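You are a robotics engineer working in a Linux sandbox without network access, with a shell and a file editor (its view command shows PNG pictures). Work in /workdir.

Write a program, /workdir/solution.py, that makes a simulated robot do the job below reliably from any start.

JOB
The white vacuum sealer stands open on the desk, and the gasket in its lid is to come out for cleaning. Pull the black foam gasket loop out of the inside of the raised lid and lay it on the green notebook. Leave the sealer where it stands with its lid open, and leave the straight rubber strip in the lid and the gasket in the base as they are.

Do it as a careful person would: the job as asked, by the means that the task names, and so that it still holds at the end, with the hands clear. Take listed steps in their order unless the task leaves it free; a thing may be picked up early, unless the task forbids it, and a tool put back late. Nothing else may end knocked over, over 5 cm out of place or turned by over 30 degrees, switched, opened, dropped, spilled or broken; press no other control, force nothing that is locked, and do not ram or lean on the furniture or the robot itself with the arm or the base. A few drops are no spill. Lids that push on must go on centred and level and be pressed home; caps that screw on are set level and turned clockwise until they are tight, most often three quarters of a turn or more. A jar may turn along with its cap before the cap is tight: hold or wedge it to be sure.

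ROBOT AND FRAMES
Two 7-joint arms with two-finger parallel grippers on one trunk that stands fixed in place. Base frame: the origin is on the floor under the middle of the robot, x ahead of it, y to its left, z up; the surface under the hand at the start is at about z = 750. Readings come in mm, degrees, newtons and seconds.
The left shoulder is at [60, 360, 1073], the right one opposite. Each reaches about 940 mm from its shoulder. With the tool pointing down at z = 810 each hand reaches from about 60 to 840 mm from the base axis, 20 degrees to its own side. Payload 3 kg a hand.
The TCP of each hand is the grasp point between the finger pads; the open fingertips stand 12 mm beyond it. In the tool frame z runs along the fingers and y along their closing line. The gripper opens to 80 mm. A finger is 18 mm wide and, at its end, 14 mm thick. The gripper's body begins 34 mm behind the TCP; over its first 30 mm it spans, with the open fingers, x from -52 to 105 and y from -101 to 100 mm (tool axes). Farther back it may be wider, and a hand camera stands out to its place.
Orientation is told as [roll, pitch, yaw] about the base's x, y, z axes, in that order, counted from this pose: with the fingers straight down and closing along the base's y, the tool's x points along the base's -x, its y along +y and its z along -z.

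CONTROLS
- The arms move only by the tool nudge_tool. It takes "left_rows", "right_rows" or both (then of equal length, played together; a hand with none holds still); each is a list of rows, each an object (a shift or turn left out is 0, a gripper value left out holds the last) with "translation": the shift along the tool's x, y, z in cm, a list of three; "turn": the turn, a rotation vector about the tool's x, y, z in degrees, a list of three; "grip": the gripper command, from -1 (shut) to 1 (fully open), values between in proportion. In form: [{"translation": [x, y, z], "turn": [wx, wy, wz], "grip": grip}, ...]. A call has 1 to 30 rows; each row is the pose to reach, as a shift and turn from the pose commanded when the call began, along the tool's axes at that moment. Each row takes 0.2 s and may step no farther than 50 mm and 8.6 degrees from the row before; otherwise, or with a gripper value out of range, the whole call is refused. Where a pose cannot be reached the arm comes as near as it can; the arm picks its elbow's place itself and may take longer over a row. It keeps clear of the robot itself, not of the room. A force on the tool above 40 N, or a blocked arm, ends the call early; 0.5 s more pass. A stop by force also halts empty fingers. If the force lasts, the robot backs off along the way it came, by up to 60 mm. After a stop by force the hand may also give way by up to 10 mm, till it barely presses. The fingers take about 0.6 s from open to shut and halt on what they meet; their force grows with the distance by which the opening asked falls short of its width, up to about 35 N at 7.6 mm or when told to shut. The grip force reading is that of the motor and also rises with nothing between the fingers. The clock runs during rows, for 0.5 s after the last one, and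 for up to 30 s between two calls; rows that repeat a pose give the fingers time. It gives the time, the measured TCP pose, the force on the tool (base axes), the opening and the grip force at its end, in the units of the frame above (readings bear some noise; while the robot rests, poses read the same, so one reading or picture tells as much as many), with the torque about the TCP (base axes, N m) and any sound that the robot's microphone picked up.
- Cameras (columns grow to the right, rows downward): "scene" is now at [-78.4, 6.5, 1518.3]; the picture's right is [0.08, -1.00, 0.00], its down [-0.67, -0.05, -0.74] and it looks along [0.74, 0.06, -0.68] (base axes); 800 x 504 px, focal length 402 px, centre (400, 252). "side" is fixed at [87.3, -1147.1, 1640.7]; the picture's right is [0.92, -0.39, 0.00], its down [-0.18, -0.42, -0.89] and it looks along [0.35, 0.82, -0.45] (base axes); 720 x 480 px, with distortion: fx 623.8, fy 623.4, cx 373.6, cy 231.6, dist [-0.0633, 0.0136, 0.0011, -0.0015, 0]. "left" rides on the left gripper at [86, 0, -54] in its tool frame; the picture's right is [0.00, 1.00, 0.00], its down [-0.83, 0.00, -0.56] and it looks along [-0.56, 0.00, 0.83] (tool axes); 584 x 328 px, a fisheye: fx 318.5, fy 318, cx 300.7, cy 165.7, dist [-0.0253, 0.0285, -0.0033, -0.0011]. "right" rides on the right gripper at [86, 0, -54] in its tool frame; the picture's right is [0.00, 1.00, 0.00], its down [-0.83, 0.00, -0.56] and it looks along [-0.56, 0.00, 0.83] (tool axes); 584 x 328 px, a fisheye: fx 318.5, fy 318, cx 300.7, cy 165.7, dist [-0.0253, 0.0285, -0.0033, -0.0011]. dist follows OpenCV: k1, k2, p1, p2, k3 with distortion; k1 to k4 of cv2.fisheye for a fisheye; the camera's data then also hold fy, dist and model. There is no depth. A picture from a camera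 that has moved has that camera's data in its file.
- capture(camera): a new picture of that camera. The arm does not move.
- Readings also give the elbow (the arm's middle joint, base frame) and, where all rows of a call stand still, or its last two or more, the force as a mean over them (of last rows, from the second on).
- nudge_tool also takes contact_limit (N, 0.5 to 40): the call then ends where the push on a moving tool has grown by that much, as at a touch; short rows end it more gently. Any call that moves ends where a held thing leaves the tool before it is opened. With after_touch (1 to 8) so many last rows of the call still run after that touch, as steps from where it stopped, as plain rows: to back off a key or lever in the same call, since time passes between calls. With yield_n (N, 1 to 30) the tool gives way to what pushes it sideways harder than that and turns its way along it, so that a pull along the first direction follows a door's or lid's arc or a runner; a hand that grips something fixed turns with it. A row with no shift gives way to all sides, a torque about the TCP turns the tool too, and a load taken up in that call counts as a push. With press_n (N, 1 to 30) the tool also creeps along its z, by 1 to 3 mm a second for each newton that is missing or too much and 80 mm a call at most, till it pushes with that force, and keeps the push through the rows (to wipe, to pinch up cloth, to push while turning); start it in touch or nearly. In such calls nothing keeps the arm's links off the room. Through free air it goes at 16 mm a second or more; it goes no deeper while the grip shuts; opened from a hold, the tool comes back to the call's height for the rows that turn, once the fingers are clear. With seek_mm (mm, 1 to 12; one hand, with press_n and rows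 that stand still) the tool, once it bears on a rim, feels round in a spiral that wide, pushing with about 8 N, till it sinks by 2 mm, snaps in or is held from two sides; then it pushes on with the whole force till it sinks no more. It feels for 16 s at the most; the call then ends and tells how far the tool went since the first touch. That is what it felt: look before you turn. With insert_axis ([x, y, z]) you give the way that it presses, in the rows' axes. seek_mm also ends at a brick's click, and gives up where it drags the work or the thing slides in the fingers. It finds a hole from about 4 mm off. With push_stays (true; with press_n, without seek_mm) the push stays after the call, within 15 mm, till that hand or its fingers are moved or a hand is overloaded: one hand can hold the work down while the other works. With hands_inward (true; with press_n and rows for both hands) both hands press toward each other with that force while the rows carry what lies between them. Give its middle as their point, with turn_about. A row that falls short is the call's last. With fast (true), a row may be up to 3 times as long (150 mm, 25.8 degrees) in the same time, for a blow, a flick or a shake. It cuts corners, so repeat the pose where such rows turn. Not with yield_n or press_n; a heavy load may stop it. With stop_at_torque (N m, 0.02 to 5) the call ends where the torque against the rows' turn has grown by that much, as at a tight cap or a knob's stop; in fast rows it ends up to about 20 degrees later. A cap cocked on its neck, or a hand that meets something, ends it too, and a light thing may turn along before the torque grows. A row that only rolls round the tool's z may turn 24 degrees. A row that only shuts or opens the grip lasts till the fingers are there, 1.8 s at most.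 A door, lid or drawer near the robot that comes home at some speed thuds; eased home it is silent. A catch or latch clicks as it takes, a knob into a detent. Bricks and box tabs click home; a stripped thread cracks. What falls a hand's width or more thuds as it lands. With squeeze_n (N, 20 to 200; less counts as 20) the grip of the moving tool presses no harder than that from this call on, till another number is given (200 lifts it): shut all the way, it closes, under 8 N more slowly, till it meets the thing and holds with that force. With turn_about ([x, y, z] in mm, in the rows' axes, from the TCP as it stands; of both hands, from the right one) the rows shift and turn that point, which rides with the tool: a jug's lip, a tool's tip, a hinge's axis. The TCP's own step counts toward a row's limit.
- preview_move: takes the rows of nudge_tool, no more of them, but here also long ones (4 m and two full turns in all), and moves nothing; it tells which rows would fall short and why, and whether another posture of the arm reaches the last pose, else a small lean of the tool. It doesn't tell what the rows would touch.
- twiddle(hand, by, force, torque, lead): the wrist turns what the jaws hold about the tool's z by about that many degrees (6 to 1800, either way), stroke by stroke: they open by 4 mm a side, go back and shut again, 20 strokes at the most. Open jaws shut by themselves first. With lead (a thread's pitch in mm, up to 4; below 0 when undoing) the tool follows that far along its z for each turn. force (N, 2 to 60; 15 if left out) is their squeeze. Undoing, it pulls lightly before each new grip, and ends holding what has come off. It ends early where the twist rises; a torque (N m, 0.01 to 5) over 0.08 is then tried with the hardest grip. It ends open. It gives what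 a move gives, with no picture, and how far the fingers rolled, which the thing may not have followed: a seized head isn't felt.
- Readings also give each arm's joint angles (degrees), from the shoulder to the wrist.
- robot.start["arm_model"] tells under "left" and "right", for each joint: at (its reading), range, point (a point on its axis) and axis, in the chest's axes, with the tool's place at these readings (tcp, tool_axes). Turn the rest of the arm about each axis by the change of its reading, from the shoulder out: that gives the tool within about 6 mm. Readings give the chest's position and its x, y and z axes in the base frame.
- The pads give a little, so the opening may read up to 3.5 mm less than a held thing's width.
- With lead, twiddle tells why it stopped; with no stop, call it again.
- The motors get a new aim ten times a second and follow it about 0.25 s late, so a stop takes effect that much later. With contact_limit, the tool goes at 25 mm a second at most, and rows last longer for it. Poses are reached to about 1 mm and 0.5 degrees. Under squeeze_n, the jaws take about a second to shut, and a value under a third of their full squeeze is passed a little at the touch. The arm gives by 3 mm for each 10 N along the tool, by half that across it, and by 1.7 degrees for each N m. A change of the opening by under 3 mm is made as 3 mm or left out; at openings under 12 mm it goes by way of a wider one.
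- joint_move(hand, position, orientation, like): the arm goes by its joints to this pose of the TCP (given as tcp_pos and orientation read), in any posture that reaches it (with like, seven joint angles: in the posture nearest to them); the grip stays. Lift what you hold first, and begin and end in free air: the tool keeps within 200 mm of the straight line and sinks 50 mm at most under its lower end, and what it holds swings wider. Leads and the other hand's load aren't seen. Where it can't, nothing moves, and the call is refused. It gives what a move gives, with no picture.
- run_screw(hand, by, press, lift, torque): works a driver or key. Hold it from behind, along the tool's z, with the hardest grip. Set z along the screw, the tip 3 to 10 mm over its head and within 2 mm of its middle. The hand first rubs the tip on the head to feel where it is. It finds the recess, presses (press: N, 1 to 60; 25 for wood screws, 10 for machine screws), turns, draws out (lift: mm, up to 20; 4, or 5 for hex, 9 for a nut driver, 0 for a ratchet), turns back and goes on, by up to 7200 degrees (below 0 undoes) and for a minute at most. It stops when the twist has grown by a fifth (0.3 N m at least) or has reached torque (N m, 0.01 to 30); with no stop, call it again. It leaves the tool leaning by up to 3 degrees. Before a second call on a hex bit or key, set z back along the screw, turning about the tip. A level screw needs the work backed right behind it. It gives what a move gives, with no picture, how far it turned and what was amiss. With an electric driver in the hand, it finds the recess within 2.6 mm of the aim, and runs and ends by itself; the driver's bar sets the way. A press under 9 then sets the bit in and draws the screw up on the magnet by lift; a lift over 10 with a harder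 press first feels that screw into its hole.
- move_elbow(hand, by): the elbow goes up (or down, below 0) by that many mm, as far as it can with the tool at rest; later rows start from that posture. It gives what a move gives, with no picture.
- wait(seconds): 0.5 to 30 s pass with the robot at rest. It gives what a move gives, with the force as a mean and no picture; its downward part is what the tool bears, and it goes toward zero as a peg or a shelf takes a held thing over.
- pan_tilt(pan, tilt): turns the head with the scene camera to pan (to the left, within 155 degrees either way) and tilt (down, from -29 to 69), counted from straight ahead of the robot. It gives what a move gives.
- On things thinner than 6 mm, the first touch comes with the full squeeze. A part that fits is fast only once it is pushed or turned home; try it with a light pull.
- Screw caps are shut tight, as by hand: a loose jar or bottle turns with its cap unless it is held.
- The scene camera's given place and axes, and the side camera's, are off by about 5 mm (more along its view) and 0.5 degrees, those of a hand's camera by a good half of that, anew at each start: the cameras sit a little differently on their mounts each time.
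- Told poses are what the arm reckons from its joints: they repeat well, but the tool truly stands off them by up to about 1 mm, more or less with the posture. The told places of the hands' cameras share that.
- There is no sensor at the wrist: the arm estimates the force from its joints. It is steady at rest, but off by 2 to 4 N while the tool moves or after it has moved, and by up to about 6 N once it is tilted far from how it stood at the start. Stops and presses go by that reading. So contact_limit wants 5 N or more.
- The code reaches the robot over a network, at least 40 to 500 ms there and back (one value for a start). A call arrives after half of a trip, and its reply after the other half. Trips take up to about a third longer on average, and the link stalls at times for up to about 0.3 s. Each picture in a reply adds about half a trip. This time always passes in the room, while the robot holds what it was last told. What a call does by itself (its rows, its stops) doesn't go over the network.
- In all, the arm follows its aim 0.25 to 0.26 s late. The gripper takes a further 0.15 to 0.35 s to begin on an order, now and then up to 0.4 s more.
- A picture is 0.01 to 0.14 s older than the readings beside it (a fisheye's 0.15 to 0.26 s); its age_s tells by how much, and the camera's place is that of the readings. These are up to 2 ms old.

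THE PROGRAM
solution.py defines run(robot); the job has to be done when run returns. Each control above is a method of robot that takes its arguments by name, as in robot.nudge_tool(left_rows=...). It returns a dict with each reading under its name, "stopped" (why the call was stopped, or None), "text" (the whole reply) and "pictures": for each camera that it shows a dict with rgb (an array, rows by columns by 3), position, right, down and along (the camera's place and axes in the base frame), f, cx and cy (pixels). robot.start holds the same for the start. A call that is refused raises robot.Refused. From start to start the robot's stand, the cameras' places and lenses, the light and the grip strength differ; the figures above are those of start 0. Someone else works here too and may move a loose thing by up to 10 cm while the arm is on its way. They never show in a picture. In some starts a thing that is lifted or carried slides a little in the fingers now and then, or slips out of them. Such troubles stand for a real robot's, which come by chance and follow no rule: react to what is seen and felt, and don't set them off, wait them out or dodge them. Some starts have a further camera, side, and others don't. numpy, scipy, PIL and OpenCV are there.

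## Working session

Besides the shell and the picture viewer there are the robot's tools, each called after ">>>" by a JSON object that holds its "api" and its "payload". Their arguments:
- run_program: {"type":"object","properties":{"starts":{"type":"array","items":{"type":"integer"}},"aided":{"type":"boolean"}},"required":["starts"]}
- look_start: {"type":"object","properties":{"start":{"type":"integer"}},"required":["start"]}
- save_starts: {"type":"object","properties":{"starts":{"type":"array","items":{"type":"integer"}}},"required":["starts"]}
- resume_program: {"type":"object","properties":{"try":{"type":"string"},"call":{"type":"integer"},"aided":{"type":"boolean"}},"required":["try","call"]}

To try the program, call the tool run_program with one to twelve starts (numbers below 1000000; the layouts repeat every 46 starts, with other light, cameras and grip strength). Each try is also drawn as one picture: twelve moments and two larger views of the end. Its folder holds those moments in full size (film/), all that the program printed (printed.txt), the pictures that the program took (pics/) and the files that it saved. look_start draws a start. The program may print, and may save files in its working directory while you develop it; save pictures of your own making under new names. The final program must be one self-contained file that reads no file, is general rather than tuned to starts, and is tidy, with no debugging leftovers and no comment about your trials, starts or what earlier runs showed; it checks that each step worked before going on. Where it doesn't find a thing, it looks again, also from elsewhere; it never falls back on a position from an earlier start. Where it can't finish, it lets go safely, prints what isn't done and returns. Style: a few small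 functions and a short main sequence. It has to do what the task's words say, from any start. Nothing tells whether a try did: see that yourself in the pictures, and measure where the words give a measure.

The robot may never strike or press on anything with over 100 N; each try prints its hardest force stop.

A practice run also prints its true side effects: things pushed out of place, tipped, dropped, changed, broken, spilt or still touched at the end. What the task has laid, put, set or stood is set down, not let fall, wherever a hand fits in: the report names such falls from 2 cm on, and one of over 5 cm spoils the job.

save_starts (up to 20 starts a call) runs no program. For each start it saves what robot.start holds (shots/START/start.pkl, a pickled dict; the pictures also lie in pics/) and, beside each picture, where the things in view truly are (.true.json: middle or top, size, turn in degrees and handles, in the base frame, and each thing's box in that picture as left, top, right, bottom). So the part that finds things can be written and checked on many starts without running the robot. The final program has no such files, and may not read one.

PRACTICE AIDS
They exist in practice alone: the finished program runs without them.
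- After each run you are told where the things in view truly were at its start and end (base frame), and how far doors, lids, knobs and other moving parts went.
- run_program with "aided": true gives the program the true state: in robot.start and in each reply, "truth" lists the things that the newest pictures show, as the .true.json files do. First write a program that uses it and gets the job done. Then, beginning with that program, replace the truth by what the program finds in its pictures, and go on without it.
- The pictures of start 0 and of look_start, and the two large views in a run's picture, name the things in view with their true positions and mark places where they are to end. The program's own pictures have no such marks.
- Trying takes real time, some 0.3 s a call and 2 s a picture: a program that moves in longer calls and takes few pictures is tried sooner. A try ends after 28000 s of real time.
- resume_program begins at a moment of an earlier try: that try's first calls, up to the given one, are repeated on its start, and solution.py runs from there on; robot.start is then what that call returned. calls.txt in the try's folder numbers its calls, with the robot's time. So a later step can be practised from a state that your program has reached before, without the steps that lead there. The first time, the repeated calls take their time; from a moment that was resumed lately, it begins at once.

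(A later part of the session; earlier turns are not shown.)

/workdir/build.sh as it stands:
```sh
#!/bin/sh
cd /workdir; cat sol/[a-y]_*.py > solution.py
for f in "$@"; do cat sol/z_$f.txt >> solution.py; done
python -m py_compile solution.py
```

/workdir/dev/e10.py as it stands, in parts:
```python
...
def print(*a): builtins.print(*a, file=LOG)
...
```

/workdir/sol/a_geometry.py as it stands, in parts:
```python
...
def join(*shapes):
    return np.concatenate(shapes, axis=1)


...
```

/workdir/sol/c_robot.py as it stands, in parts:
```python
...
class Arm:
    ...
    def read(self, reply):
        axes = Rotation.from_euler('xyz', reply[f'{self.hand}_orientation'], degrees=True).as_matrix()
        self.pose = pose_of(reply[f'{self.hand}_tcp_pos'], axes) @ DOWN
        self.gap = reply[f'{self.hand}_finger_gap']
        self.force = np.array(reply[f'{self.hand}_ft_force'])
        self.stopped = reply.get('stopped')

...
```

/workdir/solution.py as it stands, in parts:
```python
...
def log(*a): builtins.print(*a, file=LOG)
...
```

>>> {"api": "run_program", "payload": {"starts": [10,11], "aided": true}}

```text
start 10: the program ran to its end; ended at 73 s after 46 calls; force stops 0; side effects: none; picture: runs/018_start10/film.png
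truly, at the start (base frame, mm): sealer lid middle [763.0, 18.0, 815.0], turned to 93.0 degrees (shut 0.0, open 93.0); function five key middle [728.0, 283.0, 861.0], slid to -0.0 (shut 0.0, open 3.0); function four key middle [713.0, 307.0, 861.0], slid to -0.0 (shut 0.0, open 3.0); function six key middle [738.0, 267.0, 861.0], slid to -0.0 (shut 0.0, open 3.0); function three key middle [703.0, 323.0, 861.0], slid to -0.0 (shut 0.0, open 3.0); function seven key middle [749.0, 250.0, 861.0], slid to -0.0 (shut 0.0, open 3.0); function two key middle [693.0, 339.0, 861.0], slid to -0.0 (shut 0.0, open 3.0); six key middle [719.0, 288.0, 840.0], slid to -0.0 (shut 0.0, open 3.0); five key middle [709.0, 304.0, 840.0], slid to -0.0 (shut 0.0, open 3.0); function eight key middle [759.0, 234.0, 861.0], slid to -0.0 (shut 0.0, open 3.0); seven key middle [729.0, 272.0, 840.0], slid to -0.0 (shut 0.0, open 3.0); function one key middle [683.0, 355.0, 861.0], slid to -0.0 (shut 0.0, open 3.0); four key middle [699.0, 320.0, 840.0], slid to -0.0 (shut 0.0, open 3.0); eight key middle [739.0, 256.0, 840.0], slid to -0.0 (shut 0.0, open 3.0); three key middle [688.0, 336.0, 840.0], slid to -0.0 (shut 0.0, open 3.0); nine key middle [749.0, 240.0, 840.0], slid to -0.0 (shut 0.0, open 3.0)
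truly, at the end (base frame, mm): sealer lid middle [767.0, 18.0, 813.0], turned to 100.0 degrees (shut 0.0, open 93.0); escape key middle [662.0, 387.0, 861.0], slid to -0.0 (shut 0.0, open 3.0); grave key middle [658.0, 384.0, 840.0], slid to -0.0 (shut 0.0, open 3.0); pink mouse left button middle [570.0, 389.0, 774.0], slid to -0.0 (shut 0.0, open 1.0); function one key middle [683.0, 355.0, 861.0], slid to -0.0 (shut 0.0, open 3.0); one key middle [668.0, 368.0, 840.0], slid to -0.0 (shut 0.0, open 3.0); tab key middle [657.0, 378.0, 822.0], slid to -0.0 (shut 0.0, open 3.0); new sealing strip length middle [500.0, -474.0, 753.0], turned to -0.0 degrees (shut 0.0, open 50.0); pink mouse right button middle [598.0, 385.0, 774.0], slid to -0.0 (shut 0.0, open 1.0); two key middle [678.0, 352.0, 840.0], slid to -0.0 (shut 0.0, open 3.0); function two key middle [693.0, 339.0, 861.0], slid to -0.0 (shut 0.0, open 3.0); pink mouse middle [579.0, 355.0, 769.0], turned -8.0 degrees; q key middle [669.0, 358.0, 822.0], slid to -0.0 (shut 0.0, open 3.0); caps lock key middle [654.0, 374.0, 803.0], slid to -0.0 (shut 0.0, open 3.0); new sealing strip length middle [500.0, -516.0, 753.0], turned to -0.0 degrees (shut 0.0, open 50.0); three key middle [688.0, 336.0, 840.0], slid to -0.0 (shut 0.0, open 3.0)
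truly, parts that move: sealer lid turns from 0 (shut) to 93 (open) degrees: 93 at the start, 93 to 100 on the way, 100 at the end; function five key slides from 0 (shut) to 3 (open) mm: -0 at the start, -0 to -0 on the way, -0 at the end; function four key slides from 0 (shut) to 3 (open) mm: -0 at the start, -0 to -0 on the way, -0 at the end; function six key slides from 0 (shut) to 3 (open) mm: -0 at the start, -0 to -0 on the way, -0 at the end; function three key slides from 0 (shut) to 3 (open) mm: -0 at the start, -0 to -0 on the way, -0 at the end; function seven key slides from 0 (shut) to 3 (open) mm: -0 at the start, -0 to -0 on the way, -0 at the end; function two key slides from 0 (shut) to 3 (open) mm: -0 at the start, -0 to -0 on the way, -0 at the end; six key slides from 0 (shut) to 3 (open) mm: -0 at the start, -0 to -0 on the way, -0 at the end
[-3.  4.  3.] 0.44

start 11: the program ran to its end; ended at 74 s after 46 calls; force stops 0; side effects: none; picture: runs/018_start11/film.png
truly, at the start (base frame, mm): sealer lid middle [813.0, -32.0, 815.0], turned to 93.0 degrees (shut 0.0, open 93.0); function two key middle [743.0, 289.0, 861.0], slid to -0.0 (shut 0.0, open 3.0); function one key middle [732.0, 305.0, 861.0], slid to -0.0 (shut 0.0, open 3.0); function three key middle [753.0, 273.0, 861.0], slid to -0.0 (shut 0.0, open 3.0); function four key middle [763.0, 257.0, 861.0], slid to -0.0 (shut 0.0, open 3.0); escape key middle [712.0, 337.0, 861.0], slid to -0.0 (shut 0.0, open 3.0); function five key middle [778.0, 233.0, 861.0], slid to -0.0 (shut 0.0, open 3.0); three key middle [738.0, 286.0, 840.0], slid to -0.0 (shut 0.0, open 3.0); two key middle [728.0, 302.0, 840.0], slid to -0.0 (shut 0.0, open 3.0); four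 key middle [749.0, 270.0, 840.0], slid to -0.0 (shut 0.0, open 3.0); one key middle [718.0, 318.0, 840.0], slid to -0.0 (shut 0.0, open 3.0); five key middle [759.0, 254.0, 840.0], slid to -0.0 (shut 0.0, open 3.0); function six key middle [788.0, 217.0, 861.0], slid to -0.0 (shut 0.0, open 3.0); grave key middle [708.0, 334.0, 840.0], slid to -0.0 (shut 0.0, open 3.0); six key middle [769.0, 238.0, 840.0], slid to -0.0 (shut 0.0, open 3.0); function seven key middle [799.0, 200.0, 861.0], slid to -0.0 (shut 0.0, open 3.0)
truly, at the end (base frame, mm): sealer lid middle [817.0, -32.0, 813.0], turned to 100.0 degrees (shut 0.0, open 93.0); escape key middle [712.0, 337.0, 861.0], slid to -0.0 (shut 0.0, open 3.0); pink mouse left button middle [620.0, 339.0, 774.0], slid to -0.0 (shut 0.0, open 1.0); pink mouse top button middle [631.0, 317.0, 783.0], slid to -0.0 (shut 0.0, open 1.0); new sealing strip length middle [550.0, -524.0, 753.0], turned to -0.0 degrees (shut 0.0, open 50.0); pink mouse wheel middle [634.0, 341.0, 772.0], turned to 0.0 degrees (shut 0.0, open 360.0); grave key middle [708.0, 334.0, 840.0], slid to -0.0 (shut 0.0, open 3.0); pink mouse right button middle [648.0, 335.0, 774.0], slid to -0.0 (shut 0.0, open 1.0); one key middle [718.0, 318.0, 840.0], slid to -0.0 (shut 0.0, open 3.0); pink mouse middle [629.0, 305.0, 769.0], turned -8.0 degrees; tab key middle [707.0, 328.0, 822.0], slid to -0.0 (shut 0.0, open 3.0); function one key middle [732.0, 305.0, 861.0], slid to -0.0 (shut 0.0, open 3.0); new sealing strip length middle [550.0, -566.0, 753.0], turned to -0.0 degrees (shut 0.0, open 50.0); two key middle [728.0, 302.0, 840.0], slid to -0.0 (shut 0.0, open 3.0); caps lock key middle [704.0, 324.0, 803.0], slid to -0.0 (shut 0.0, open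 3.0); q key middle [719.0, 308.0, 822.0], slid to -0.0 (shut 0.0, open 3.0)
truly, parts that move: sealer lid turns from 0 (shut) to 93 (open) degrees: 93 at the start, 93 to 100 on the way, 100 at the end; function two key slides from 0 (shut) to 3 (open) mm: -0 at the start, -0 to -0 on the way, -0 at the end; function one key slides from 0 (shut) to 3 (open) mm: -0 at the start, -0 to -0 on the way, -0 at the end; function three key slides from 0 (shut) to 3 (open) mm: -0 at the start, -0 to -0 on the way, -0 at the end; function four key slides from 0 (shut) to 3 (open) mm: -0 at the start, -0 to -0 on the way, -0 at the end; escape key slides from 0 (shut) to 3 (open) mm: -0 at the start, -0 to -0 on the way, -0 at the end; function five key slides from 0 (shut) to 3 (open) mm: -0 at the start, -0 to -0 on the way, -0 at the end; three key slides from 0 (shut) to 3 (open) mm: -0 at the start, -0 to -0 on the way, -0 at the end
[-6.  5.  3.] 0.36
```

```bash
cd /workdir && cut -c1-200 runs/018_start10/log.txt; ls runs/018_start10
```

```text
l 0.0 [615.3 225.4 989.1] F [0. 0. 0.] gap 79.9 q [  9   9   5 120  -1  51  14]  
   fit [-1.3  0.1  2.3] rv[-0.2 -0.3  0.1] 0.51
r 0.0 [ 629.6 -270.9 1080.7] F [0. 0. 0.] gap 79.9 q [  6   5   3 111   0  64   9]  
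   fit [-0.4  0.1  0.3] rv[ 0.  -0.1 -0.1] 0.47
l 1.0 [615.2 225.5 989.1] F [0.1 0.1 0. ] gap 79.9 q [  9   9   5 120  -1  51  14]  
l 3.0 [ 449.9  400.1 1050.3] F [-0.3  0.1  0.4] gap 79.9 q [ -5 -26  -1 148   0  58  -5]  
r 3.8 [ 629.6 -271.1 1080.7] F [ 0.7 -0.5  0.2] gap 79.9 q [  6   4   3 111   0  64   9]  
r 5.7 [ 450.2 -400.3 1049.8] F [-1.1 -1.4 -1.3] gap 79.9 q [-30 -28  22 148  12  59 -16]  
   fit_sealer [760.8  11.3 784. ] rv[0.  0.  7.9] lid 3.0 0.46
   fit [ 498.7 -126.9  762.5] rv[ 0.   0.  -0.3] 0.81
l 13.8 [661.2   7.  923.8] F [0.4 0.5 1.2] gap 79.9 q [ 27  28   6 108 -85  31  22]  
     T [('upper fo', [754.0, 16.0, 809.0], -82.0, 87), ('vacuum s', [720.0, 12.0, 768.0], -82.0, 0)]
l 14.9 [661.3   7.5 924.2] F [0.4 0.5 1.3] gap 79.9 q [ 27  28   6 108 -85  31  22]  
   fit_sealer [749.8  17.3 783.7] rv[0.  0.  7.5] lid 3.6 0.37
l 17.4 [695.4  20.3 853.9] F [-0.8 -0.4  1.1] gap 59.9 q [ 26  39   4 100 -92  28  28]  
l 18.5 [695.3  20.5 854. ] F [-0.9 -0.4  0.7] gap 59.9 q [ 26  39   4 100 -92  28  28]  
   fit_sealer [749.3  17.9 784.5] rv[ 0.1 -0.1  7.7] lid 3.3 0.35
l 21.8 [717.   23.4 828.7] F [-0.7 -1.   0.5] gap 59.9 q [ 25  45   3  95 -93  26  28]  
l 23.0 [717.   23.4 824.2] F [-0.5 -0.5  0.3] gap 59.9 q [ 26  45   3  95 -94  26  28]  
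     T [('upper fo', [755.0, 17.0, 808.0], -82.0, 83), ('vacuum s', [720.0, 12.0, 768.0], -82.0, 0)]
l 25.6 [716.5  23.3 822.8] F [-6.5  3.9 20.2] gap 58.8 q [ 25  46   3  94 -93  26  27]  
     T [('upper fo', [755.0, 17.0, 809.0], -82.0, 82), ('vacuum s', [719.0, 12.0, 768.0], -82.0, 1)]
r 28.9 [ 667.5 -138.   909. ] F [ 0.2 -1.6  0.5] gap 79.9 q [ 50  27 -29 118 120  22 -75]  
r 30.2 [ 708.8 -152.5  842.6] F [ 1.  -1.6 -1.1] gap 8.1 q [ 45  40 -29 109 124  29 -76]  
r 31.4 [ 708.7 -152.3  842.9] F [ 0.9 -1.6 -1.1] gap 8.1 q [ 45  40 -29 109 124  29 -76]  
   fit_sealer [750.1  16.5 783.4] rv[ 0.  -1.3  7.4] lid 10.5 0.26
r 33.5 [ 736.9 -144.6  830.7] F [-0.1 -1.3 -0.1] gap 8.1 q [ 43  45 -28 102 120  28 -70]  
r 34.5 [ 737.4 -144.3  830.8] F [ 1.4 -0.4 -0.2] gap 8.1 q [ 43  45 -28 102 120  28 -70]  
   fit_sealer [750.2  16.8 783.5] rv[-0.  -1.3  7.1] lid 10.1 0.23
r 37.4 [ 747.4 -130.2  810.6] F [ 1.2 -1.9 -1.4] gap 8.1 q [ 43  49 -27  97 121  27 -69]  
r 38.4 [ 753.2 -127.8  806.8] F [1.4 1.9 0. ] gap 8.1 q [ 43  51 -26  95 121  26 -68]  
r 39.9 [ 761.6 -126.4  806.1] F [-2.6 -1.9 -0.2] gap 8.1 q [ 42  52 -26  94 120  27 -67]  
     T [('upper fo', [756.0, 17.0, 808.0], -82.0, 81), ('vacuum s', [719.0, 12.0, 768.0], -82.0, 1)]
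r 41.5 [ 761.9 -127.6  806.2] F [-2.4 -3.6 -0.7] gap 1.9 q [ 42  52 -26  94 120  27 -67]  
     T [('upper fo', [757.0, 17.0, 808.0], -82.0, 80), ('vacuum s', [720.0, 12.0, 768.0], -82.0, 0)]
r 43.9 [ 754.7 -127.6  806.5] F [ 0.5 -1.   0.6] gap 1.9 q [ 42  51 -26  95 121  27 -68]  
     T [('upper fo', [749.0, 17.0, 808.0], -82.0, 80), ('vacuum s', [720.0, 12.0, 768.0], -82.0, 1)]
r 45.9 [ 742.1 -128.5  808. ] F [ 0.2 -0.9  0. ] gap 1.9 q [ 43  49 -26  98 122  26 -71]  
     T [('upper fo', [737.0, 16.0, 807.0], -82.0, 80), ('vacuum s', [720.0, 12.0, 768.0], -82.0, 1)]
l 47.5 [713.9  23.5 830.5] F [-0.8 -0.6 -0.4] gap 59.9 q [ 26  44   2  96 -95  27  30]  
     T [('upper fo', [738.0, 16.0, 807.0], -82.0, 80), ('vacuum s', [720.0, 12.0, 768.0], -82.0, 0)]
l 49.0 [640.5  12.6 955. ] F [ 1.1 -0.9 -0.5] gap 59.9 q [ 27  22   7 114 -82  31  20]  
     T [('upper fo', [738.0, 16.0, 806.0], -82.0, 80), ('vacuum s', [720.0, 12.0, 768.0], -82.0, 0)]
r 50.6 [ 648.2 -139.9  828. ] F [ 0.4 -1.2 -0.9] gap 1.9 q [ 50  35 -29 118 134  28 -85]  
     T [('upper fo', [643.0, 4.0, 827.0], -82.0, 80), ('notebook', [490.0, -120.0, 756.0], -90.0, 0), ('vacuum s', [720.0, 12.0, 768.0], -82.0, 0)]
r 55.4 [ 375.4 -202.1  814.1] F [ 1.6 -3.  -2.1] gap 1.9 q [ 34   8 -18 159  94  43  20]  
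     T [('upper fo', [499.0, -127.0, 802.0], -147.0, 1), ('notebook', [490.0, -120.0, 756.0], -90.0, 0), ('vacuum s', [720.0, 12.0, 768.0], -82.0, 0)]
r 56.5 [ 375.5 -202.1  814.1] F [ 1.4 -3.  -2.1] gap 1.9 q [ 34   8 -18 159  94  43  20]  
   fit [ 490.5 -123.2  762.5] rv[ 0.   0.  -0.8] 0.50
r 58.0 [ 365.4 -197.2  794.5] F [ 1.5 -1.3 -2.2] gap 1.9 q [ 34  12 -17 159  99  44  15]  
     T [('upper fo', [490.0, -124.0, 782.0], -148.0, 1), ('notebook', [490.0, -120.0, 756.0], -90.0, 0), ('vacuum s', [720.0, 12.0, 768.0], -82.0, 0)]
r 59.5 [ 365.6 -196.5  779.9] F [ 1.1  0.  -0.4] gap 1.9 q [ 36  15 -19 157 102  46  13]  
     T [('upper fo', [490.0, -123.0, 768.0], -148.0, 1), ('notebook', [490.0, -120.0, 756.0], -90.0, 0), ('vacuum s', [720.0, 12.0, 768.0], -82.0, 0)]
r 60.9 [ 365.6 -196.9  779.9] F [ 1.6 -0.1 -0.5] gap 9.6 q [ 36  15 -19 157 102  45  14]  
     T [('upper fo', [488.0, -119.0, 766.0], -145.0, 0), ('notebook', [490.0, -120.0, 756.0], -90.0, 0), ('vacuum s', [720.0, 12.0, 768.0], -82.0, 0)]
r 62.7 [ 366.5 -196.9  838.2] F [ 0.2  0.1 -0.9] gap 9.6 q [ 37   1 -19 162  90  40  26]  
r 64.1 [ 366.4 -197.1  949.7] F [ 1.1 -1.3 -0.6] gap 79.5 q [ 30 -26 -15 169  62  39  58]  
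     T [('vacuum s', [720.0, 12.0, 768.0], -82.0, 0), ('upper fo', [488.0, -119.0, 766.0], -145.0, 0)]
r 66.6 [ 450.2 -400.4 1049.8] F [ 0.9 -1.3 -1.7] gap 79.5 q [-30 -28  22 148  12  59 -16]  
     T [('vacuum s', [720.0, 12.0, 768.0], -82.0, 0)]
l 67.8 [640.2  12.5 954.7] F [-1.3 -0.6  0.6] gap 79.9 q [ 27  22   6 114 -82  31  20]  
l 70.5 [ 449.6  399.6 1049.9] F [ 0.6  0.  -0.5] gap 79.9 q [ -5 -26  -1 149   0  57  -6]  
   fit_sealer [762.   11.4 784. ] rv[0.  0.  8.1] lid 3.0 0.31
   fit [ 498.6 -127.2  762.5] rv[ 0.   0.  -0.4] 0.79
   fit [ 495.5 -123.5  765.5] rv[ 43.2  82.3 -43.2] 0.44
PRINT [-3.  4.  3.] 0.44
calls.txt
film
film.png
log.txt
pics
printed.txt
solution.py
```

View /workdir/runs/018_start11/film.png

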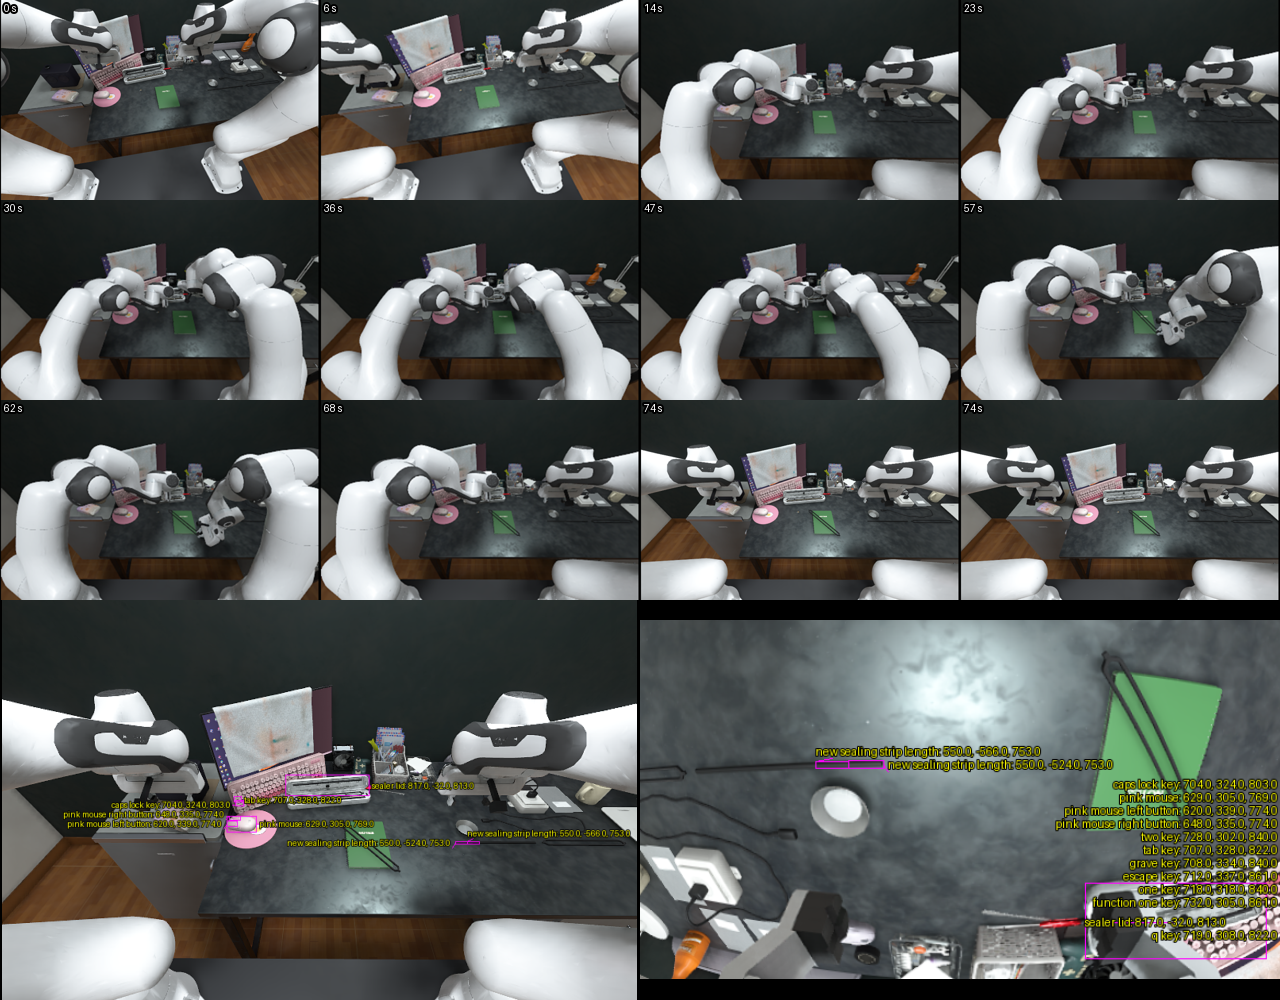

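```bash
cd /workdir && cat >> sol/z_debug.txt <<'E'
_run = run
def run(robot):
    _run(robot)
    robot.pan_tilt(pan=-20, tilt=-29); robot.capture(camera='scene')
E
./build.sh debug
cat > dev/brief.py <<'E'
import sys,re,glob,numpy as np
for d in sorted(sum([glob.glob(f'/workdir/runs/{a}_start*') for a in sys.argv[1:]],[]),key=lambda d:(d.split('/')[-1][:3],int(d.split('start')[-1]))):
    L=open(d+'/log.txt').read().split('\n'); T=[eval(l[7:]) for l in L if l.startswith('     T')]
    def seq(n): return [t for x in T for t in x if t[0]==n]
    out=[d.split('/')[-1]]
    for n in ('notebook','vacuum s'):
        q=seq(n)
        if q: out.append(f'{n[:4]} moved {np.subtract(q[-1][1],q[0][1]).astype(int).tolist()} {q[-1][2]-q[0][2]:.0f}')
    g=seq('upper fo'); nb=seq('notebook')
    if g and nb: out.append(f'G {np.subtract(g[-1][1],nb[-1][1]).astype(int).tolist()} {g[-1][2]:.0f} maxtilt@hover {max([t[3] for t in g if t[3]<45],default=0)}')
    out.append('m '+' '.join(l.split()[-1] for l in L if l.startswith('   fit_sealer')))
    out+= [l[6:] for l in L if l.startswith('PRINT')]
    out+= [l.split('] ')[-1].strip()[:90] for l in L if re.match(r'[lr] \d',l) and l.split(']')[-1].strip()]
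    print(' | '.join(out))
E
```

```text
(no output)
```

>>> {"api": "run_program", "payload": {"starts": [12,13,14,15,16,17,18,19,20,21,22,23], "aided": true}}

```text
start 12: the program ran to its end; ended at 79 s after 48 calls; force stops 0; side effects: none; picture: runs/019_start12/film.png
truly, at the start (base frame, mm): sealer lid middle [813.0, 68.0, 815.0], turned to 93.0 degrees (shut 0.0, open 93.0); notebook middle [540.0, -70.0, 756.0], turned -90.0 degrees; round mouse mat middle [618.0, 367.0, 751.0], turned -90.0 degrees; pink mouse top button middle [631.0, 417.0, 783.0], slid to -0.0 (shut 0.0, open 1.0); pink mouse middle [629.0, 405.0, 769.0], turned -8.0 degrees; pink mouse left button middle [620.0, 439.0, 774.0], slid to -0.0 (shut 0.0, open 1.0); function one key middle [733.0, 405.0, 861.0], slid to -0.0 (shut 0.0, open 3.0); function two key middle [743.0, 389.0, 861.0], slid to -0.0 (shut 0.0, open 3.0); escape key middle [712.0, 437.0, 861.0], slid to -0.0 (shut 0.0, open 3.0); function three key middle [753.0, 373.0, 861.0], slid to -0.0 (shut 0.0, open 3.0); two key middle [728.0, 402.0, 840.0], slid to -0.0 (shut 0.0, open 3.0); one key middle [718.0, 418.0, 840.0], slid to -0.0 (shut 0.0, open 3.0); function four key middle [763.0, 357.0, 861.0], slid to -0.0 (shut 0.0, open 3.0); three key middle [738.0, 386.0, 840.0], slid to -0.0 (shut 0.0, open 3.0); grave key middle [708.0, 434.0, 840.0], slid to -0.0 (shut 0.0, open 3.0); four key middle [749.0, 370.0, 840.0], slid to -0.0 (shut 0.0, open 3.0)
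truly, at the end (base frame, mm): sealer lid middle [817.0, 68.0, 813.0], turned to 100.0 degrees (shut 0.0, open 93.0); new sealing strip length middle [550.0, -424.0, 753.0], turned to -0.0 degrees (shut 0.0, open 50.0); new sealing strip length middle [550.0, -466.0, 753.0], turned to -0.0 degrees (shut 0.0, open 50.0); pink mouse top button middle [631.0, 417.0, 783.0], slid to -0.0 (shut 0.0, open 1.0); escape key middle [712.0, 437.0, 861.0], slid to -0.0 (shut 0.0, open 3.0); pink mouse left button middle [620.0, 439.0, 774.0], slid to -0.0 (shut 0.0, open 1.0); new sealing strip length middle [550.0, -508.0, 753.0], turned to 0.0 degrees (shut 0.0, open 50.0); grave key middle [708.0, 434.0, 840.0], slid to -0.0 (shut 0.0, open 3.0); pink mouse wheel middle [634.0, 441.0, 772.0], turned to 0.0 degrees (shut 0.0, open 360.0); pink mouse middle [629.0, 405.0, 769.0], turned -8.0 degrees; function one key middle [733.0, 405.0, 861.0], slid to -0.0 (shut 0.0, open 3.0); steel screw dish middle [612.0, -465.0, 760.0], turned -90.0 degrees; one key middle [718.0, 418.0, 840.0], slid to -0.0 (shut 0.0, open 3.0); pink mouse right button middle [648.0, 435.0, 774.0], slid to -0.0 (shut 0.0, open 1.0); round mouse mat middle [618.0, 367.0, 751.0], turned -90.0 degrees; tab key middle [707.0, 428.0, 822.0], slid to -0.0 (shut 0.0, open 3.0)
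truly, parts that move: sealer lid turns from 0 (shut) to 93 (open) degrees: 93 at the start, 93 to 100 on the way, 100 at the end; pink mouse top button slides from 0 (shut) to 1 (open) mm: -0 at the start, -0 to -0 on the way, -0 at the end; pink mouse left button slides from 0 (shut) to 1 (open) mm: -0 at the start, -0 to -0 on the way, -0 at the end; function one key slides from 0 (shut) to 3 (open) mm: -0 at the start, -0 to -0 on the way, -0 at the end; function two key slides from 0 (shut) to 3 (open) mm: -0 at the start, -0 to -0 on the way, -0 at the end; escape key slides from 0 (shut) to 3 (open) mm: -0 at the start, -0 to -0 on the way, -0 at the end; function three key slides from 0 (shut) to 3 (open) mm: -0 at the start, -0 to -0 on the way, -0 at the end; two key slides from 0 (shut) to 3 (open) mm: -0 at the start, -0 to -0 on the way, -0 at the end
[0. 1. 3.] 0.44

start 13: the program ran to its end; ended at 99 s after 51 calls; force stops 0; side effects: none; picture: runs/019_start13/film.png
truly, at the start (base frame, mm): sealer lid middle [863.0, 18.0, 815.0], turned to 93.0 degrees (shut 0.0, open 93.0); escape key middle [762.0, 387.0, 861.0], slid to -0.0 (shut 0.0, open 3.0); function one key middle [782.0, 355.0, 861.0], slid to -0.0 (shut 0.0, open 3.0); grave key middle [758.0, 384.0, 840.0], slid to -0.0 (shut 0.0, open 3.0); pink mouse top button middle [681.0, 367.0, 783.0], slid to -0.0 (shut 0.0, open 1.0); one key middle [768.0, 368.0, 840.0], slid to -0.0 (shut 0.0, open 3.0); function two key middle [793.0, 339.0, 861.0], slid to -0.0 (shut 0.0, open 3.0); two key middle [778.0, 352.0, 840.0], slid to -0.0 (shut 0.0, open 3.0); tab key middle [757.0, 378.0, 822.0], slid to -0.0 (shut 0.0, open 3.0); pink mouse left button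 middle [670.0, 389.0, 774.0], slid to -0.0 (shut 0.0, open 1.0); function three key middle [803.0, 323.0, 861.0], slid to -0.0 (shut 0.0, open 3.0); three key middle [788.0, 336.0, 840.0], slid to -0.0 (shut 0.0, open 3.0); q key middle [769.0, 358.0, 822.0], slid to -0.0 (shut 0.0, open 3.0); pink mouse middle [679.0, 355.0, 769.0], turned -8.0 degrees; pink mouse wheel middle [684.0, 392.0, 772.0], turned to 0.0 degrees (shut 0.0, open 360.0); pink mouse right button middle [697.0, 385.0, 774.0], slid to -0.0 (shut 0.0, open 1.0)
truly, at the end (base frame, mm): sealer lid middle [867.0, 18.0, 813.0], turned to 100.0 degrees (shut 0.0, open 93.0); new sealing strip length middle [600.0, -474.0, 753.0], turned to -0.0 degrees (shut 0.0, open 50.0); new sealing strip length middle [600.0, -516.0, 753.0], turned to -0.0 degrees (shut 0.0, open 50.0); pink mouse left button middle [670.0, 389.0, 774.0], slid to -0.0 (shut 0.0, open 1.0); escape key middle [762.0, 387.0, 861.0], slid to -0.0 (shut 0.0, open 3.0); new sealing strip length middle [600.0, -558.0, 753.0], turned to 0.0 degrees (shut 0.0, open 50.0); pink mouse middle [679.0, 355.0, 769.0], turned -8.0 degrees; grave key middle [758.0, 384.0, 840.0], slid to -0.0 (shut 0.0, open 3.0); steel screw dish middle [662.0, -515.0, 760.0], turned -90.0 degrees; round mouse mat middle [667.0, 317.0, 751.0], turned -90.0 degrees; one key middle [768.0, 368.0, 840.0], slid to -0.0 (shut 0.0, open 3.0); tab key middle [757.0, 378.0, 822.0], slid to -0.0 (shut 0.0, open 3.0); function one key middle [782.0, 355.0, 861.0], slid to -0.0 (shut 0.0, open 3.0); new sealing strip middle [600.0, -600.0, 754.0], turned -90.0 degrees; two key middle [778.0, 352.0, 840.0], slid to -0.0 (shut 0.0, open 3.0); caps lock key middle [754.0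, 374.0, 803.0], slid to -0.0 (shut 0.0, open 3.0)
truly, parts that move: sealer lid turns from 0 (shut) to 93 (open) degrees: 93 at the start, 93 to 100 on the way, 100 at the end; escape key slides from 0 (shut) to 3 (open) mm: -0 at the start, -0 to -0 on the way, -0 at the end; function one key slides from 0 (shut) to 3 (open) mm: -0 at the start, -0 to -0 on the way, -0 at the end; grave key slides from 0 (shut) to 3 (open) mm: -0 at the start, -0 to -0 on the way, -0 at the end; pink mouse top button slides from 0 (shut) to 1 (open) mm: -0 at the start, -0 to -0 on the way, -0 at the end; one key slides from 0 (shut) to 3 (open) mm: -0 at the start, -0 to -0 on the way, -0 at the end; function two key slides from 0 (shut) to 3 (open) mm: -0 at the start, -0 to -0 on the way, -0 at the end; two key slides from 0 (shut) to 3 (open) mm: -0 at the start, -0 to -0 on the way, -0 at the end
[-4.  3.  3.] 0.42

start 14: the program ran to its end; ended at 84 s after 48 calls; force stops 0; side effects: none; picture: runs/019_start14/film.png
truly, at the start (base frame, mm): sealer lid middle [813.0, 18.0, 815.0], turned to 93.0 degrees (shut 0.0, open 93.0); notebook middle [540.0, -120.0, 756.0], turned -90.0 degrees; function one key middle [733.0, 355.0, 861.0], slid to -0.0 (shut 0.0, open 3.0); function two key middle [743.0, 339.0, 861.0], slid to -0.0 (shut 0.0, open 3.0); function three key middle [753.0, 323.0, 861.0], slid to -0.0 (shut 0.0, open 3.0); round mouse mat middle [618.0, 317.0, 751.0], turned -90.0 degrees; escape key middle [712.0, 387.0, 861.0], slid to -0.0 (shut 0.0, open 3.0); function four key middle [763.0, 307.0, 861.0], slid to -0.0 (shut 0.0, open 3.0); two key middle [728.0, 352.0, 840.0], slid to -0.0 (shut 0.0, open 3.0); three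 key middle [738.0, 336.0, 840.0], slid to -0.0 (shut 0.0, open 3.0); one key middle [718.0, 368.0, 840.0], slid to -0.0 (shut 0.0, open 3.0); four key middle [749.0, 320.0, 840.0], slid to -0.0 (shut 0.0, open 3.0); pink mouse middle [629.0, 355.0, 769.0], turned -8.0 degrees; function five key middle [778.0, 283.0, 861.0], slid to -0.0 (shut 0.0, open 3.0); grave key middle [708.0, 384.0, 840.0], slid to -0.0 (shut 0.0, open 3.0); five key middle [759.0, 304.0, 840.0], slid to -0.0 (shut 0.0, open 3.0)
truly, at the end (base frame, mm): sealer lid middle [817.0, 18.0, 813.0], turned to 100.0 degrees (shut 0.0, open 93.0); new sealing strip length middle [550.0, -474.0, 753.0], turned to -0.0 degrees (shut 0.0, open 50.0); escape key middle [712.0, 387.0, 861.0], slid to -0.0 (shut 0.0, open 3.0); pink mouse left button middle [620.0, 389.0, 774.0], slid to -0.0 (shut 0.0, open 1.0); new sealing strip length middle [550.0, -516.0, 753.0], turned to -0.0 degrees (shut 0.0, open 50.0); grave key middle [708.0, 384.0, 840.0], slid to -0.0 (shut 0.0, open 3.0); pink mouse middle [629.0, 355.0, 769.0], turned -8.0 degrees; pink mouse right button middle [648.0, 385.0, 774.0], slid to -0.0 (shut 0.0, open 1.0); one key middle [718.0, 368.0, 840.0], slid to -0.0 (shut 0.0, open 3.0); function one key middle [733.0, 355.0, 861.0], slid to -0.0 (shut 0.0, open 3.0); tab key middle [707.0, 378.0, 822.0], slid to -0.0 (shut 0.0, open 3.0); new sealing strip length middle [550.0, -558.0, 753.0], turned to 0.0 degrees (shut 0.0, open 50.0); two key middle [728.0, 352.0, 840.0], slid to -0.0 (shut 0.0, open 3.0); round mouse mat middle [618.0, 317.0, 751.0], turned -90.0 degrees; steel screw dish middle [612.0, -515.0, 760.0], turned -90.0 degrees; function two key middle [743.0, 339.0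, 861.0], slid to -0.0 (shut 0.0, open 3.0)
truly, parts that move: sealer lid turns from 0 (shut) to 93 (open) degrees: 93 at the start, 93 to 100 on the way, 100 at the end; function one key slides from 0 (shut) to 3 (open) mm: -0 at the start, -0 to -0 on the way, -0 at the end; function two key slides from 0 (shut) to 3 (open) mm: -0 at the start, -0 to -0 on the way, -0 at the end; function three key slides from 0 (shut) to 3 (open) mm: -0 at the start, -0 to -0 on the way, -0 at the end; escape key slides from 0 (shut) to 3 (open) mm: -0 at the start, -0 to -0 on the way, -0 at the end; function four key slides from 0 (shut) to 3 (open) mm: -0 at the start, -0 to -0 on the way, -0 at the end; two key slides from 0 (shut) to 3 (open) mm: -0 at the start, -0 to -0 on the way, -0 at the end; three key slides from 0 (shut) to 3 (open) mm: -0 at the start, -0 to -0 on the way, -0 at the end
[-2. -2.  3.] 0.46

start 15: the program ran to its end; ended at 79 s after 48 calls; force stops 0; side effects: none; picture: runs/019_start15/film.png
truly, at the start (base frame, mm): sealer lid middle [763.0, 18.0, 815.0], turned to 93.0 degrees (shut 0.0, open 93.0); stained hand towel middle [820.0, 247.0, 1013.0], its own corners [[699.0, 387.0, 898.0], [892.0, 80.0, 894.0], [923.0, 100.0, 846.0], [736.0, 404.0, 842.0]], 10% lying open; function four key middle [713.0, 307.0, 861.0], slid to -0.0 (shut 0.0, open 3.0); function three key middle [703.0, 323.0, 861.0], slid to -0.0 (shut 0.0, open 3.0); function five key middle [728.0, 283.0, 861.0], slid to -0.0 (shut 0.0, open 3.0); function two key middle [693.0, 339.0, 861.0], slid to -0.0 (shut 0.0, open 3.0); function six key middle [738.0, 267.0, 861.0], slid to -0.0 (shut 0.0, open 3.0); function one key middle [683.0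, 355.0, 861.0], slid to -0.0 (shut 0.0, open 3.0); function seven key middle [749.0, 250.0, 861.0], slid to -0.0 (shut 0.0, open 3.0); function eight key middle [759.0, 234.0, 861.0], slid to -0.0 (shut 0.0, open 3.0); five key middle [709.0, 304.0, 840.0], slid to -0.0 (shut 0.0, open 3.0); six key middle [719.0, 288.0, 840.0], slid to -0.0 (shut 0.0, open 3.0); four key middle [699.0, 320.0, 840.0], slid to -0.0 (shut 0.0, open 3.0); escape key middle [662.0, 387.0, 861.0], slid to -0.0 (shut 0.0, open 3.0); seven key middle [729.0, 272.0, 840.0], slid to -0.0 (shut 0.0, open 3.0); three key middle [688.0, 336.0, 840.0], slid to -0.0 (shut 0.0, open 3.0)
truly, at the end (base frame, mm): sealer lid middle [767.0, 18.0, 813.0], turned to 100.0 degrees (shut 0.0, open 93.0); escape key middle [662.0, 387.0, 861.0], slid to -0.0 (shut 0.0, open 3.0); grave key middle [658.0, 384.0, 840.0], slid to -0.0 (shut 0.0, open 3.0); pink mouse left button middle [570.0, 389.0, 774.0], slid to -0.0 (shut 0.0, open 1.0); function one key middle [683.0, 355.0, 861.0], slid to -0.0 (shut 0.0, open 3.0); one key middle [668.0, 368.0, 840.0], slid to -0.0 (shut 0.0, open 3.0); tab key middle [657.0, 378.0, 822.0], slid to -0.0 (shut 0.0, open 3.0); new sealing strip length middle [500.0, -474.0, 753.0], turned to -0.0 degrees (shut 0.0, open 50.0); pink mouse right button middle [598.0, 385.0, 774.0], slid to -0.0 (shut 0.0, open 1.0); function two key middle [693.0, 339.0, 861.0], slid to -0.0 (shut 0.0, open 3.0); two key middle [678.0, 352.0, 840.0], slid to -0.0 (shut 0.0, open 3.0); pink mouse middle [579.0, 355.0, 769.0], turned -8.0 degrees; q key middle [669.0, 358.0, 822.0], slid to -0.0 (shut 0.0, open 3.0); caps lock key middle [654.0, 374.0, 803.0], slid to -0.0 (shut 0.0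, open 3.0); new sealing strip length middle [500.0, -516.0, 753.0], turned to -0.0 degrees (shut 0.0, open 50.0); three key middle [688.0, 336.0, 840.0], slid to -0.0 (shut 0.0, open 3.0)
truly, parts that move: sealer lid turns from 0 (shut) to 93 (open) degrees: 93 at the start, 93 to 100 on the way, 100 at the end; function four key slides from 0 (shut) to 3 (open) mm: -0 at the start, -0 to -0 on the way, -0 at the end; function three key slides from 0 (shut) to 3 (open) mm: -0 at the start, -0 to -0 on the way, -0 at the end; function five key slides from 0 (shut) to 3 (open) mm: -0 at the start, -0 to -0 on the way, -0 at the end; function two key slides from 0 (shut) to 3 (open) mm: -0 at the start, -0 to -0 on the way, -0 at the end; function six key slides from 0 (shut) to 3 (open) mm: -0 at the start, -0 to -0 on the way, -0 at the end; function one key slides from 0 (shut) to 3 (open) mm: -0 at the start, -0 to -0 on the way, -0 at the end; function seven key slides from 0 (shut) to 3 (open) mm: -0 at the start, -0 to -0 on the way, -0 at the end
[-1.  1.  3.] 0.33

start 16: the program ran to its end; ended at 88 s after 48 calls; force stops 0; side effects: none; picture: runs/019_start16/film.png
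truly, at the start (base frame, mm): sealer lid middle [813.0, -32.0, 815.0], turned to 93.0 degrees (shut 0.0, open 93.0); escape key middle [712.0, 337.0, 861.0], slid to -0.0 (shut 0.0, open 3.0); function one key middle [732.0, 305.0, 861.0], slid to -0.0 (shut 0.0, open 3.0); function two key middle [743.0, 289.0, 861.0], slid to -0.0 (shut 0.0, open 3.0); function three key middle [753.0, 273.0, 861.0], slid to -0.0 (shut 0.0, open 3.0); notebook middle [540.0, -170.0, 756.0], turned -90.0 degrees; grave key middle [708.0, 334.0, 840.0], slid to -0.0 (shut 0.0, open 3.0); one key middle [718.0, 318.0, 840.0], slid to -0.0 (shut 0.0, open 3.0); function four key middle [763.0, 257.0, 861.0], slid to -0.0 (shut 0.0, open 3.0); two key middle [728.0, 302.0, 840.0], slid to -0.0 (shut 0.0, open 3.0); three key middle [738.0, 286.0, 840.0], slid to -0.0 (shut 0.0, open 3.0); four key middle [749.0, 270.0, 840.0], slid to -0.0 (shut 0.0, open 3.0); stained hand towel middle [870.0, 197.0, 1013.0], its own corners [[749.0, 337.0, 898.0], [942.0, 30.0, 894.0], [973.0, 50.0, 846.0], [786.0, 354.0, 842.0]], 10% lying open; function five key middle [778.0, 233.0, 861.0], slid to -0.0 (shut 0.0, open 3.0); tab key middle [707.0, 328.0, 822.0], slid to -0.0 (shut 0.0, open 3.0); five key middle [759.0, 254.0, 840.0], slid to -0.0 (shut 0.0, open 3.0)
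truly, at the end (base frame, mm): sealer lid middle [817.0, -32.0, 813.0], turned to 100.0 degrees (shut 0.0, open 93.0); escape key middle [712.0, 337.0, 861.0], slid to -0.0 (shut 0.0, open 3.0); pink mouse left button middle [620.0, 339.0, 774.0], slid to -0.0 (shut 0.0, open 1.0); new sealing strip length middle [550.0, -524.0, 753.0], turned to -0.0 degrees (shut 0.0, open 50.0); grave key middle [708.0, 334.0, 840.0], slid to -0.0 (shut 0.0, open 3.0); pink mouse right button middle [648.0, 335.0, 774.0], slid to -0.0 (shut 0.0, open 1.0); one key middle [718.0, 318.0, 840.0], slid to -0.0 (shut 0.0, open 3.0); pink mouse middle [629.0, 305.0, 769.0], turned -8.0 degrees; tab key middle [707.0, 328.0, 822.0], slid to -0.0 (shut 0.0, open 3.0); function one key middle [732.0, 305.0, 861.0], slid to -0.0 (shut 0.0, open 3.0); new sealing strip length middle [550.0, -566.0, 753.0], turned to -0.0 degrees (shut 0.0, open 50.0); two key middle [728.0, 302.0, 840.0], slid to -0.0 (shut 0.0, open 3.0); caps lock key middle [704.0, 324.0, 803.0], slid to -0.0 (shut 0.0, open 3.0); q key middle [719.0, 308.0, 822.0], slid to -0.0 (shut 0.0, open 3.0); function two key middle [743.0, 289.0, 861.0], slid to -0.0 (shut 0.0, open 3.0); round mouse mat middle [618.0, 267.0, 751.0], turned -90.0 degrees
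truly, parts that move: sealer lid turns from 0 (shut) to 93 (open) degrees: 93 at the start, 93 to 100 on the way, 100 at the end; escape key slides from 0 (shut) to 3 (open) mm: -0 at the start, -0 to -0 on the way, -0 at the end; function one key slides from 0 (shut) to 3 (open) mm: -0 at the start, -0 to -0 on the way, -0 at the end; function two key slides from 0 (shut) to 3 (open) mm: -0 at the start, -0 to -0 on the way, -0 at the end; function three key slides from 0 (shut) to 3 (open) mm: -0 at the start, -0 to -0 on the way, -0 at the end; grave key slides from 0 (shut) to 3 (open) mm: -0 at the start, -0 to -0 on the way, -0 at the end; one key slides from 0 (shut) to 3 (open) mm: -0 at the start, -0 to -0 on the way, -0 at the end; function four key slides from 0 (shut) to 3 (open) mm: -0 at the start, -0 to -0 on the way, -0 at the end
[-3.  4.  3.] 0.42

start 17: the program ran to its end; ended at 92 s after 48 calls; force stops 0; side effects: none; picture: runs/019_start17/film.png
truly, at the start (base frame, mm): sealer lid middle [813.0, 68.0, 815.0], turned to 93.0 degrees (shut 0.0, open 93.0); round mouse mat middle [617.0, 368.0, 751.0], turned -90.0 degrees; function two key middle [743.0, 389.0, 861.0], slid to -0.0 (shut 0.0, open 3.0); function three key middle [753.0, 373.0, 861.0], slid to -0.0 (shut 0.0, open 3.0); function one key middle [732.0, 405.0, 861.0], slid to -0.0 (shut 0.0, open 3.0); function four key middle [763.0, 357.0, 861.0], slid to -0.0 (shut 0.0, open 3.0); pink mouse middle [629.0, 405.0, 769.0], turned -8.0 degrees; three key middle [738.0, 386.0, 840.0], slid to -0.0 (shut 0.0, open 3.0); four key middle [749.0, 370.0, 840.0], slid to -0.0 (shut 0.0, open 3.0); escape key middle [712.0, 437.0, 861.0], slid to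 -0.0 (shut 0.0, open 3.0); function five key middle [778.0, 333.0, 861.0], slid to -0.0 (shut 0.0, open 3.0); two key middle [728.0, 402.0, 840.0], slid to -0.0 (shut 0.0, open 3.0); scrap of tape middle [637.0, 118.0, 751.0], turned -70.0 degrees; five key middle [759.0, 354.0, 840.0], slid to -0.0 (shut 0.0, open 3.0); one key middle [718.0, 418.0, 840.0], slid to -0.0 (shut 0.0, open 3.0); six key middle [769.0, 338.0, 840.0], slid to -0.0 (shut 0.0, open 3.0)
truly, at the end (base frame, mm): sealer lid middle [817.0, 68.0, 813.0], turned to 100.0 degrees (shut 0.0, open 93.0); new sealing strip length middle [550.0, -424.0, 753.0], turned to -0.0 degrees (shut 0.0, open 50.0); new sealing strip length middle [550.0, -466.0, 753.0], turned to -0.0 degrees (shut 0.0, open 50.0); escape key middle [712.0, 437.0, 861.0], slid to -0.0 (shut 0.0, open 3.0); pink mouse left button middle [620.0, 439.0, 774.0], slid to -0.0 (shut 0.0, open 1.0); new sealing strip length middle [550.0, -508.0, 753.0], turned to 0.0 degrees (shut 0.0, open 50.0); grave key middle [708.0, 434.0, 840.0], slid to -0.0 (shut 0.0, open 3.0); pink mouse middle [629.0, 405.0, 769.0], turned -8.0 degrees; function one key middle [732.0, 405.0, 861.0], slid to -0.0 (shut 0.0, open 3.0); steel screw dish middle [612.0, -465.0, 760.0], turned -90.0 degrees; one key middle [718.0, 418.0, 840.0], slid to -0.0 (shut 0.0, open 3.0); pink mouse right button middle [647.0, 435.0, 774.0], slid to -0.0 (shut 0.0, open 1.0); round mouse mat middle [617.0, 367.0, 751.0], turned -90.0 degrees; tab key middle [707.0, 428.0, 822.0], slid to -0.0 (shut 0.0, open 3.0); new sealing strip middle [550.0, -550.0, 754.0], turned -90.0 degrees; two key middle [728.0, 402.0, 840.0], slid to -0.0 (shut 0.0, open 3.0)
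truly, parts that move: sealer lid turns from 0 (shut) to 93 (open) degrees: 93 at the start, 93 to 100 on the way, 100 at the end; function two key slides from 0 (shut) to 3 (open) mm: -0 at the start, -0 to -0 on the way, -0 at the end; function three key slides from 0 (shut) to 3 (open) mm: -0 at the start, -0 to -0 on the way, -0 at the end; function one key slides from 0 (shut) to 3 (open) mm: -0 at the start, -0 to -0 on the way, -0 at the end; function four key slides from 0 (shut) to 3 (open) mm: -0 at the start, -0 to -0 on the way, -0 at the end; three key slides from 0 (shut) to 3 (open) mm: -0 at the start, -0 to -0 on the way, -0 at the end; four key slides from 0 (shut) to 3 (open) mm: -0 at the start, -0 to -0 on the way, -0 at the end; escape key slides from 0 (shut) to 3 (open) mm: -0 at the start, -0 to -0 on the way, -0 at the end
[-2.  0.  3.] 0.37

start 18: the program crashed; ended at 84 s after 52 calls; force stops 0; side effects: none; picture: runs/019_start18/film.png
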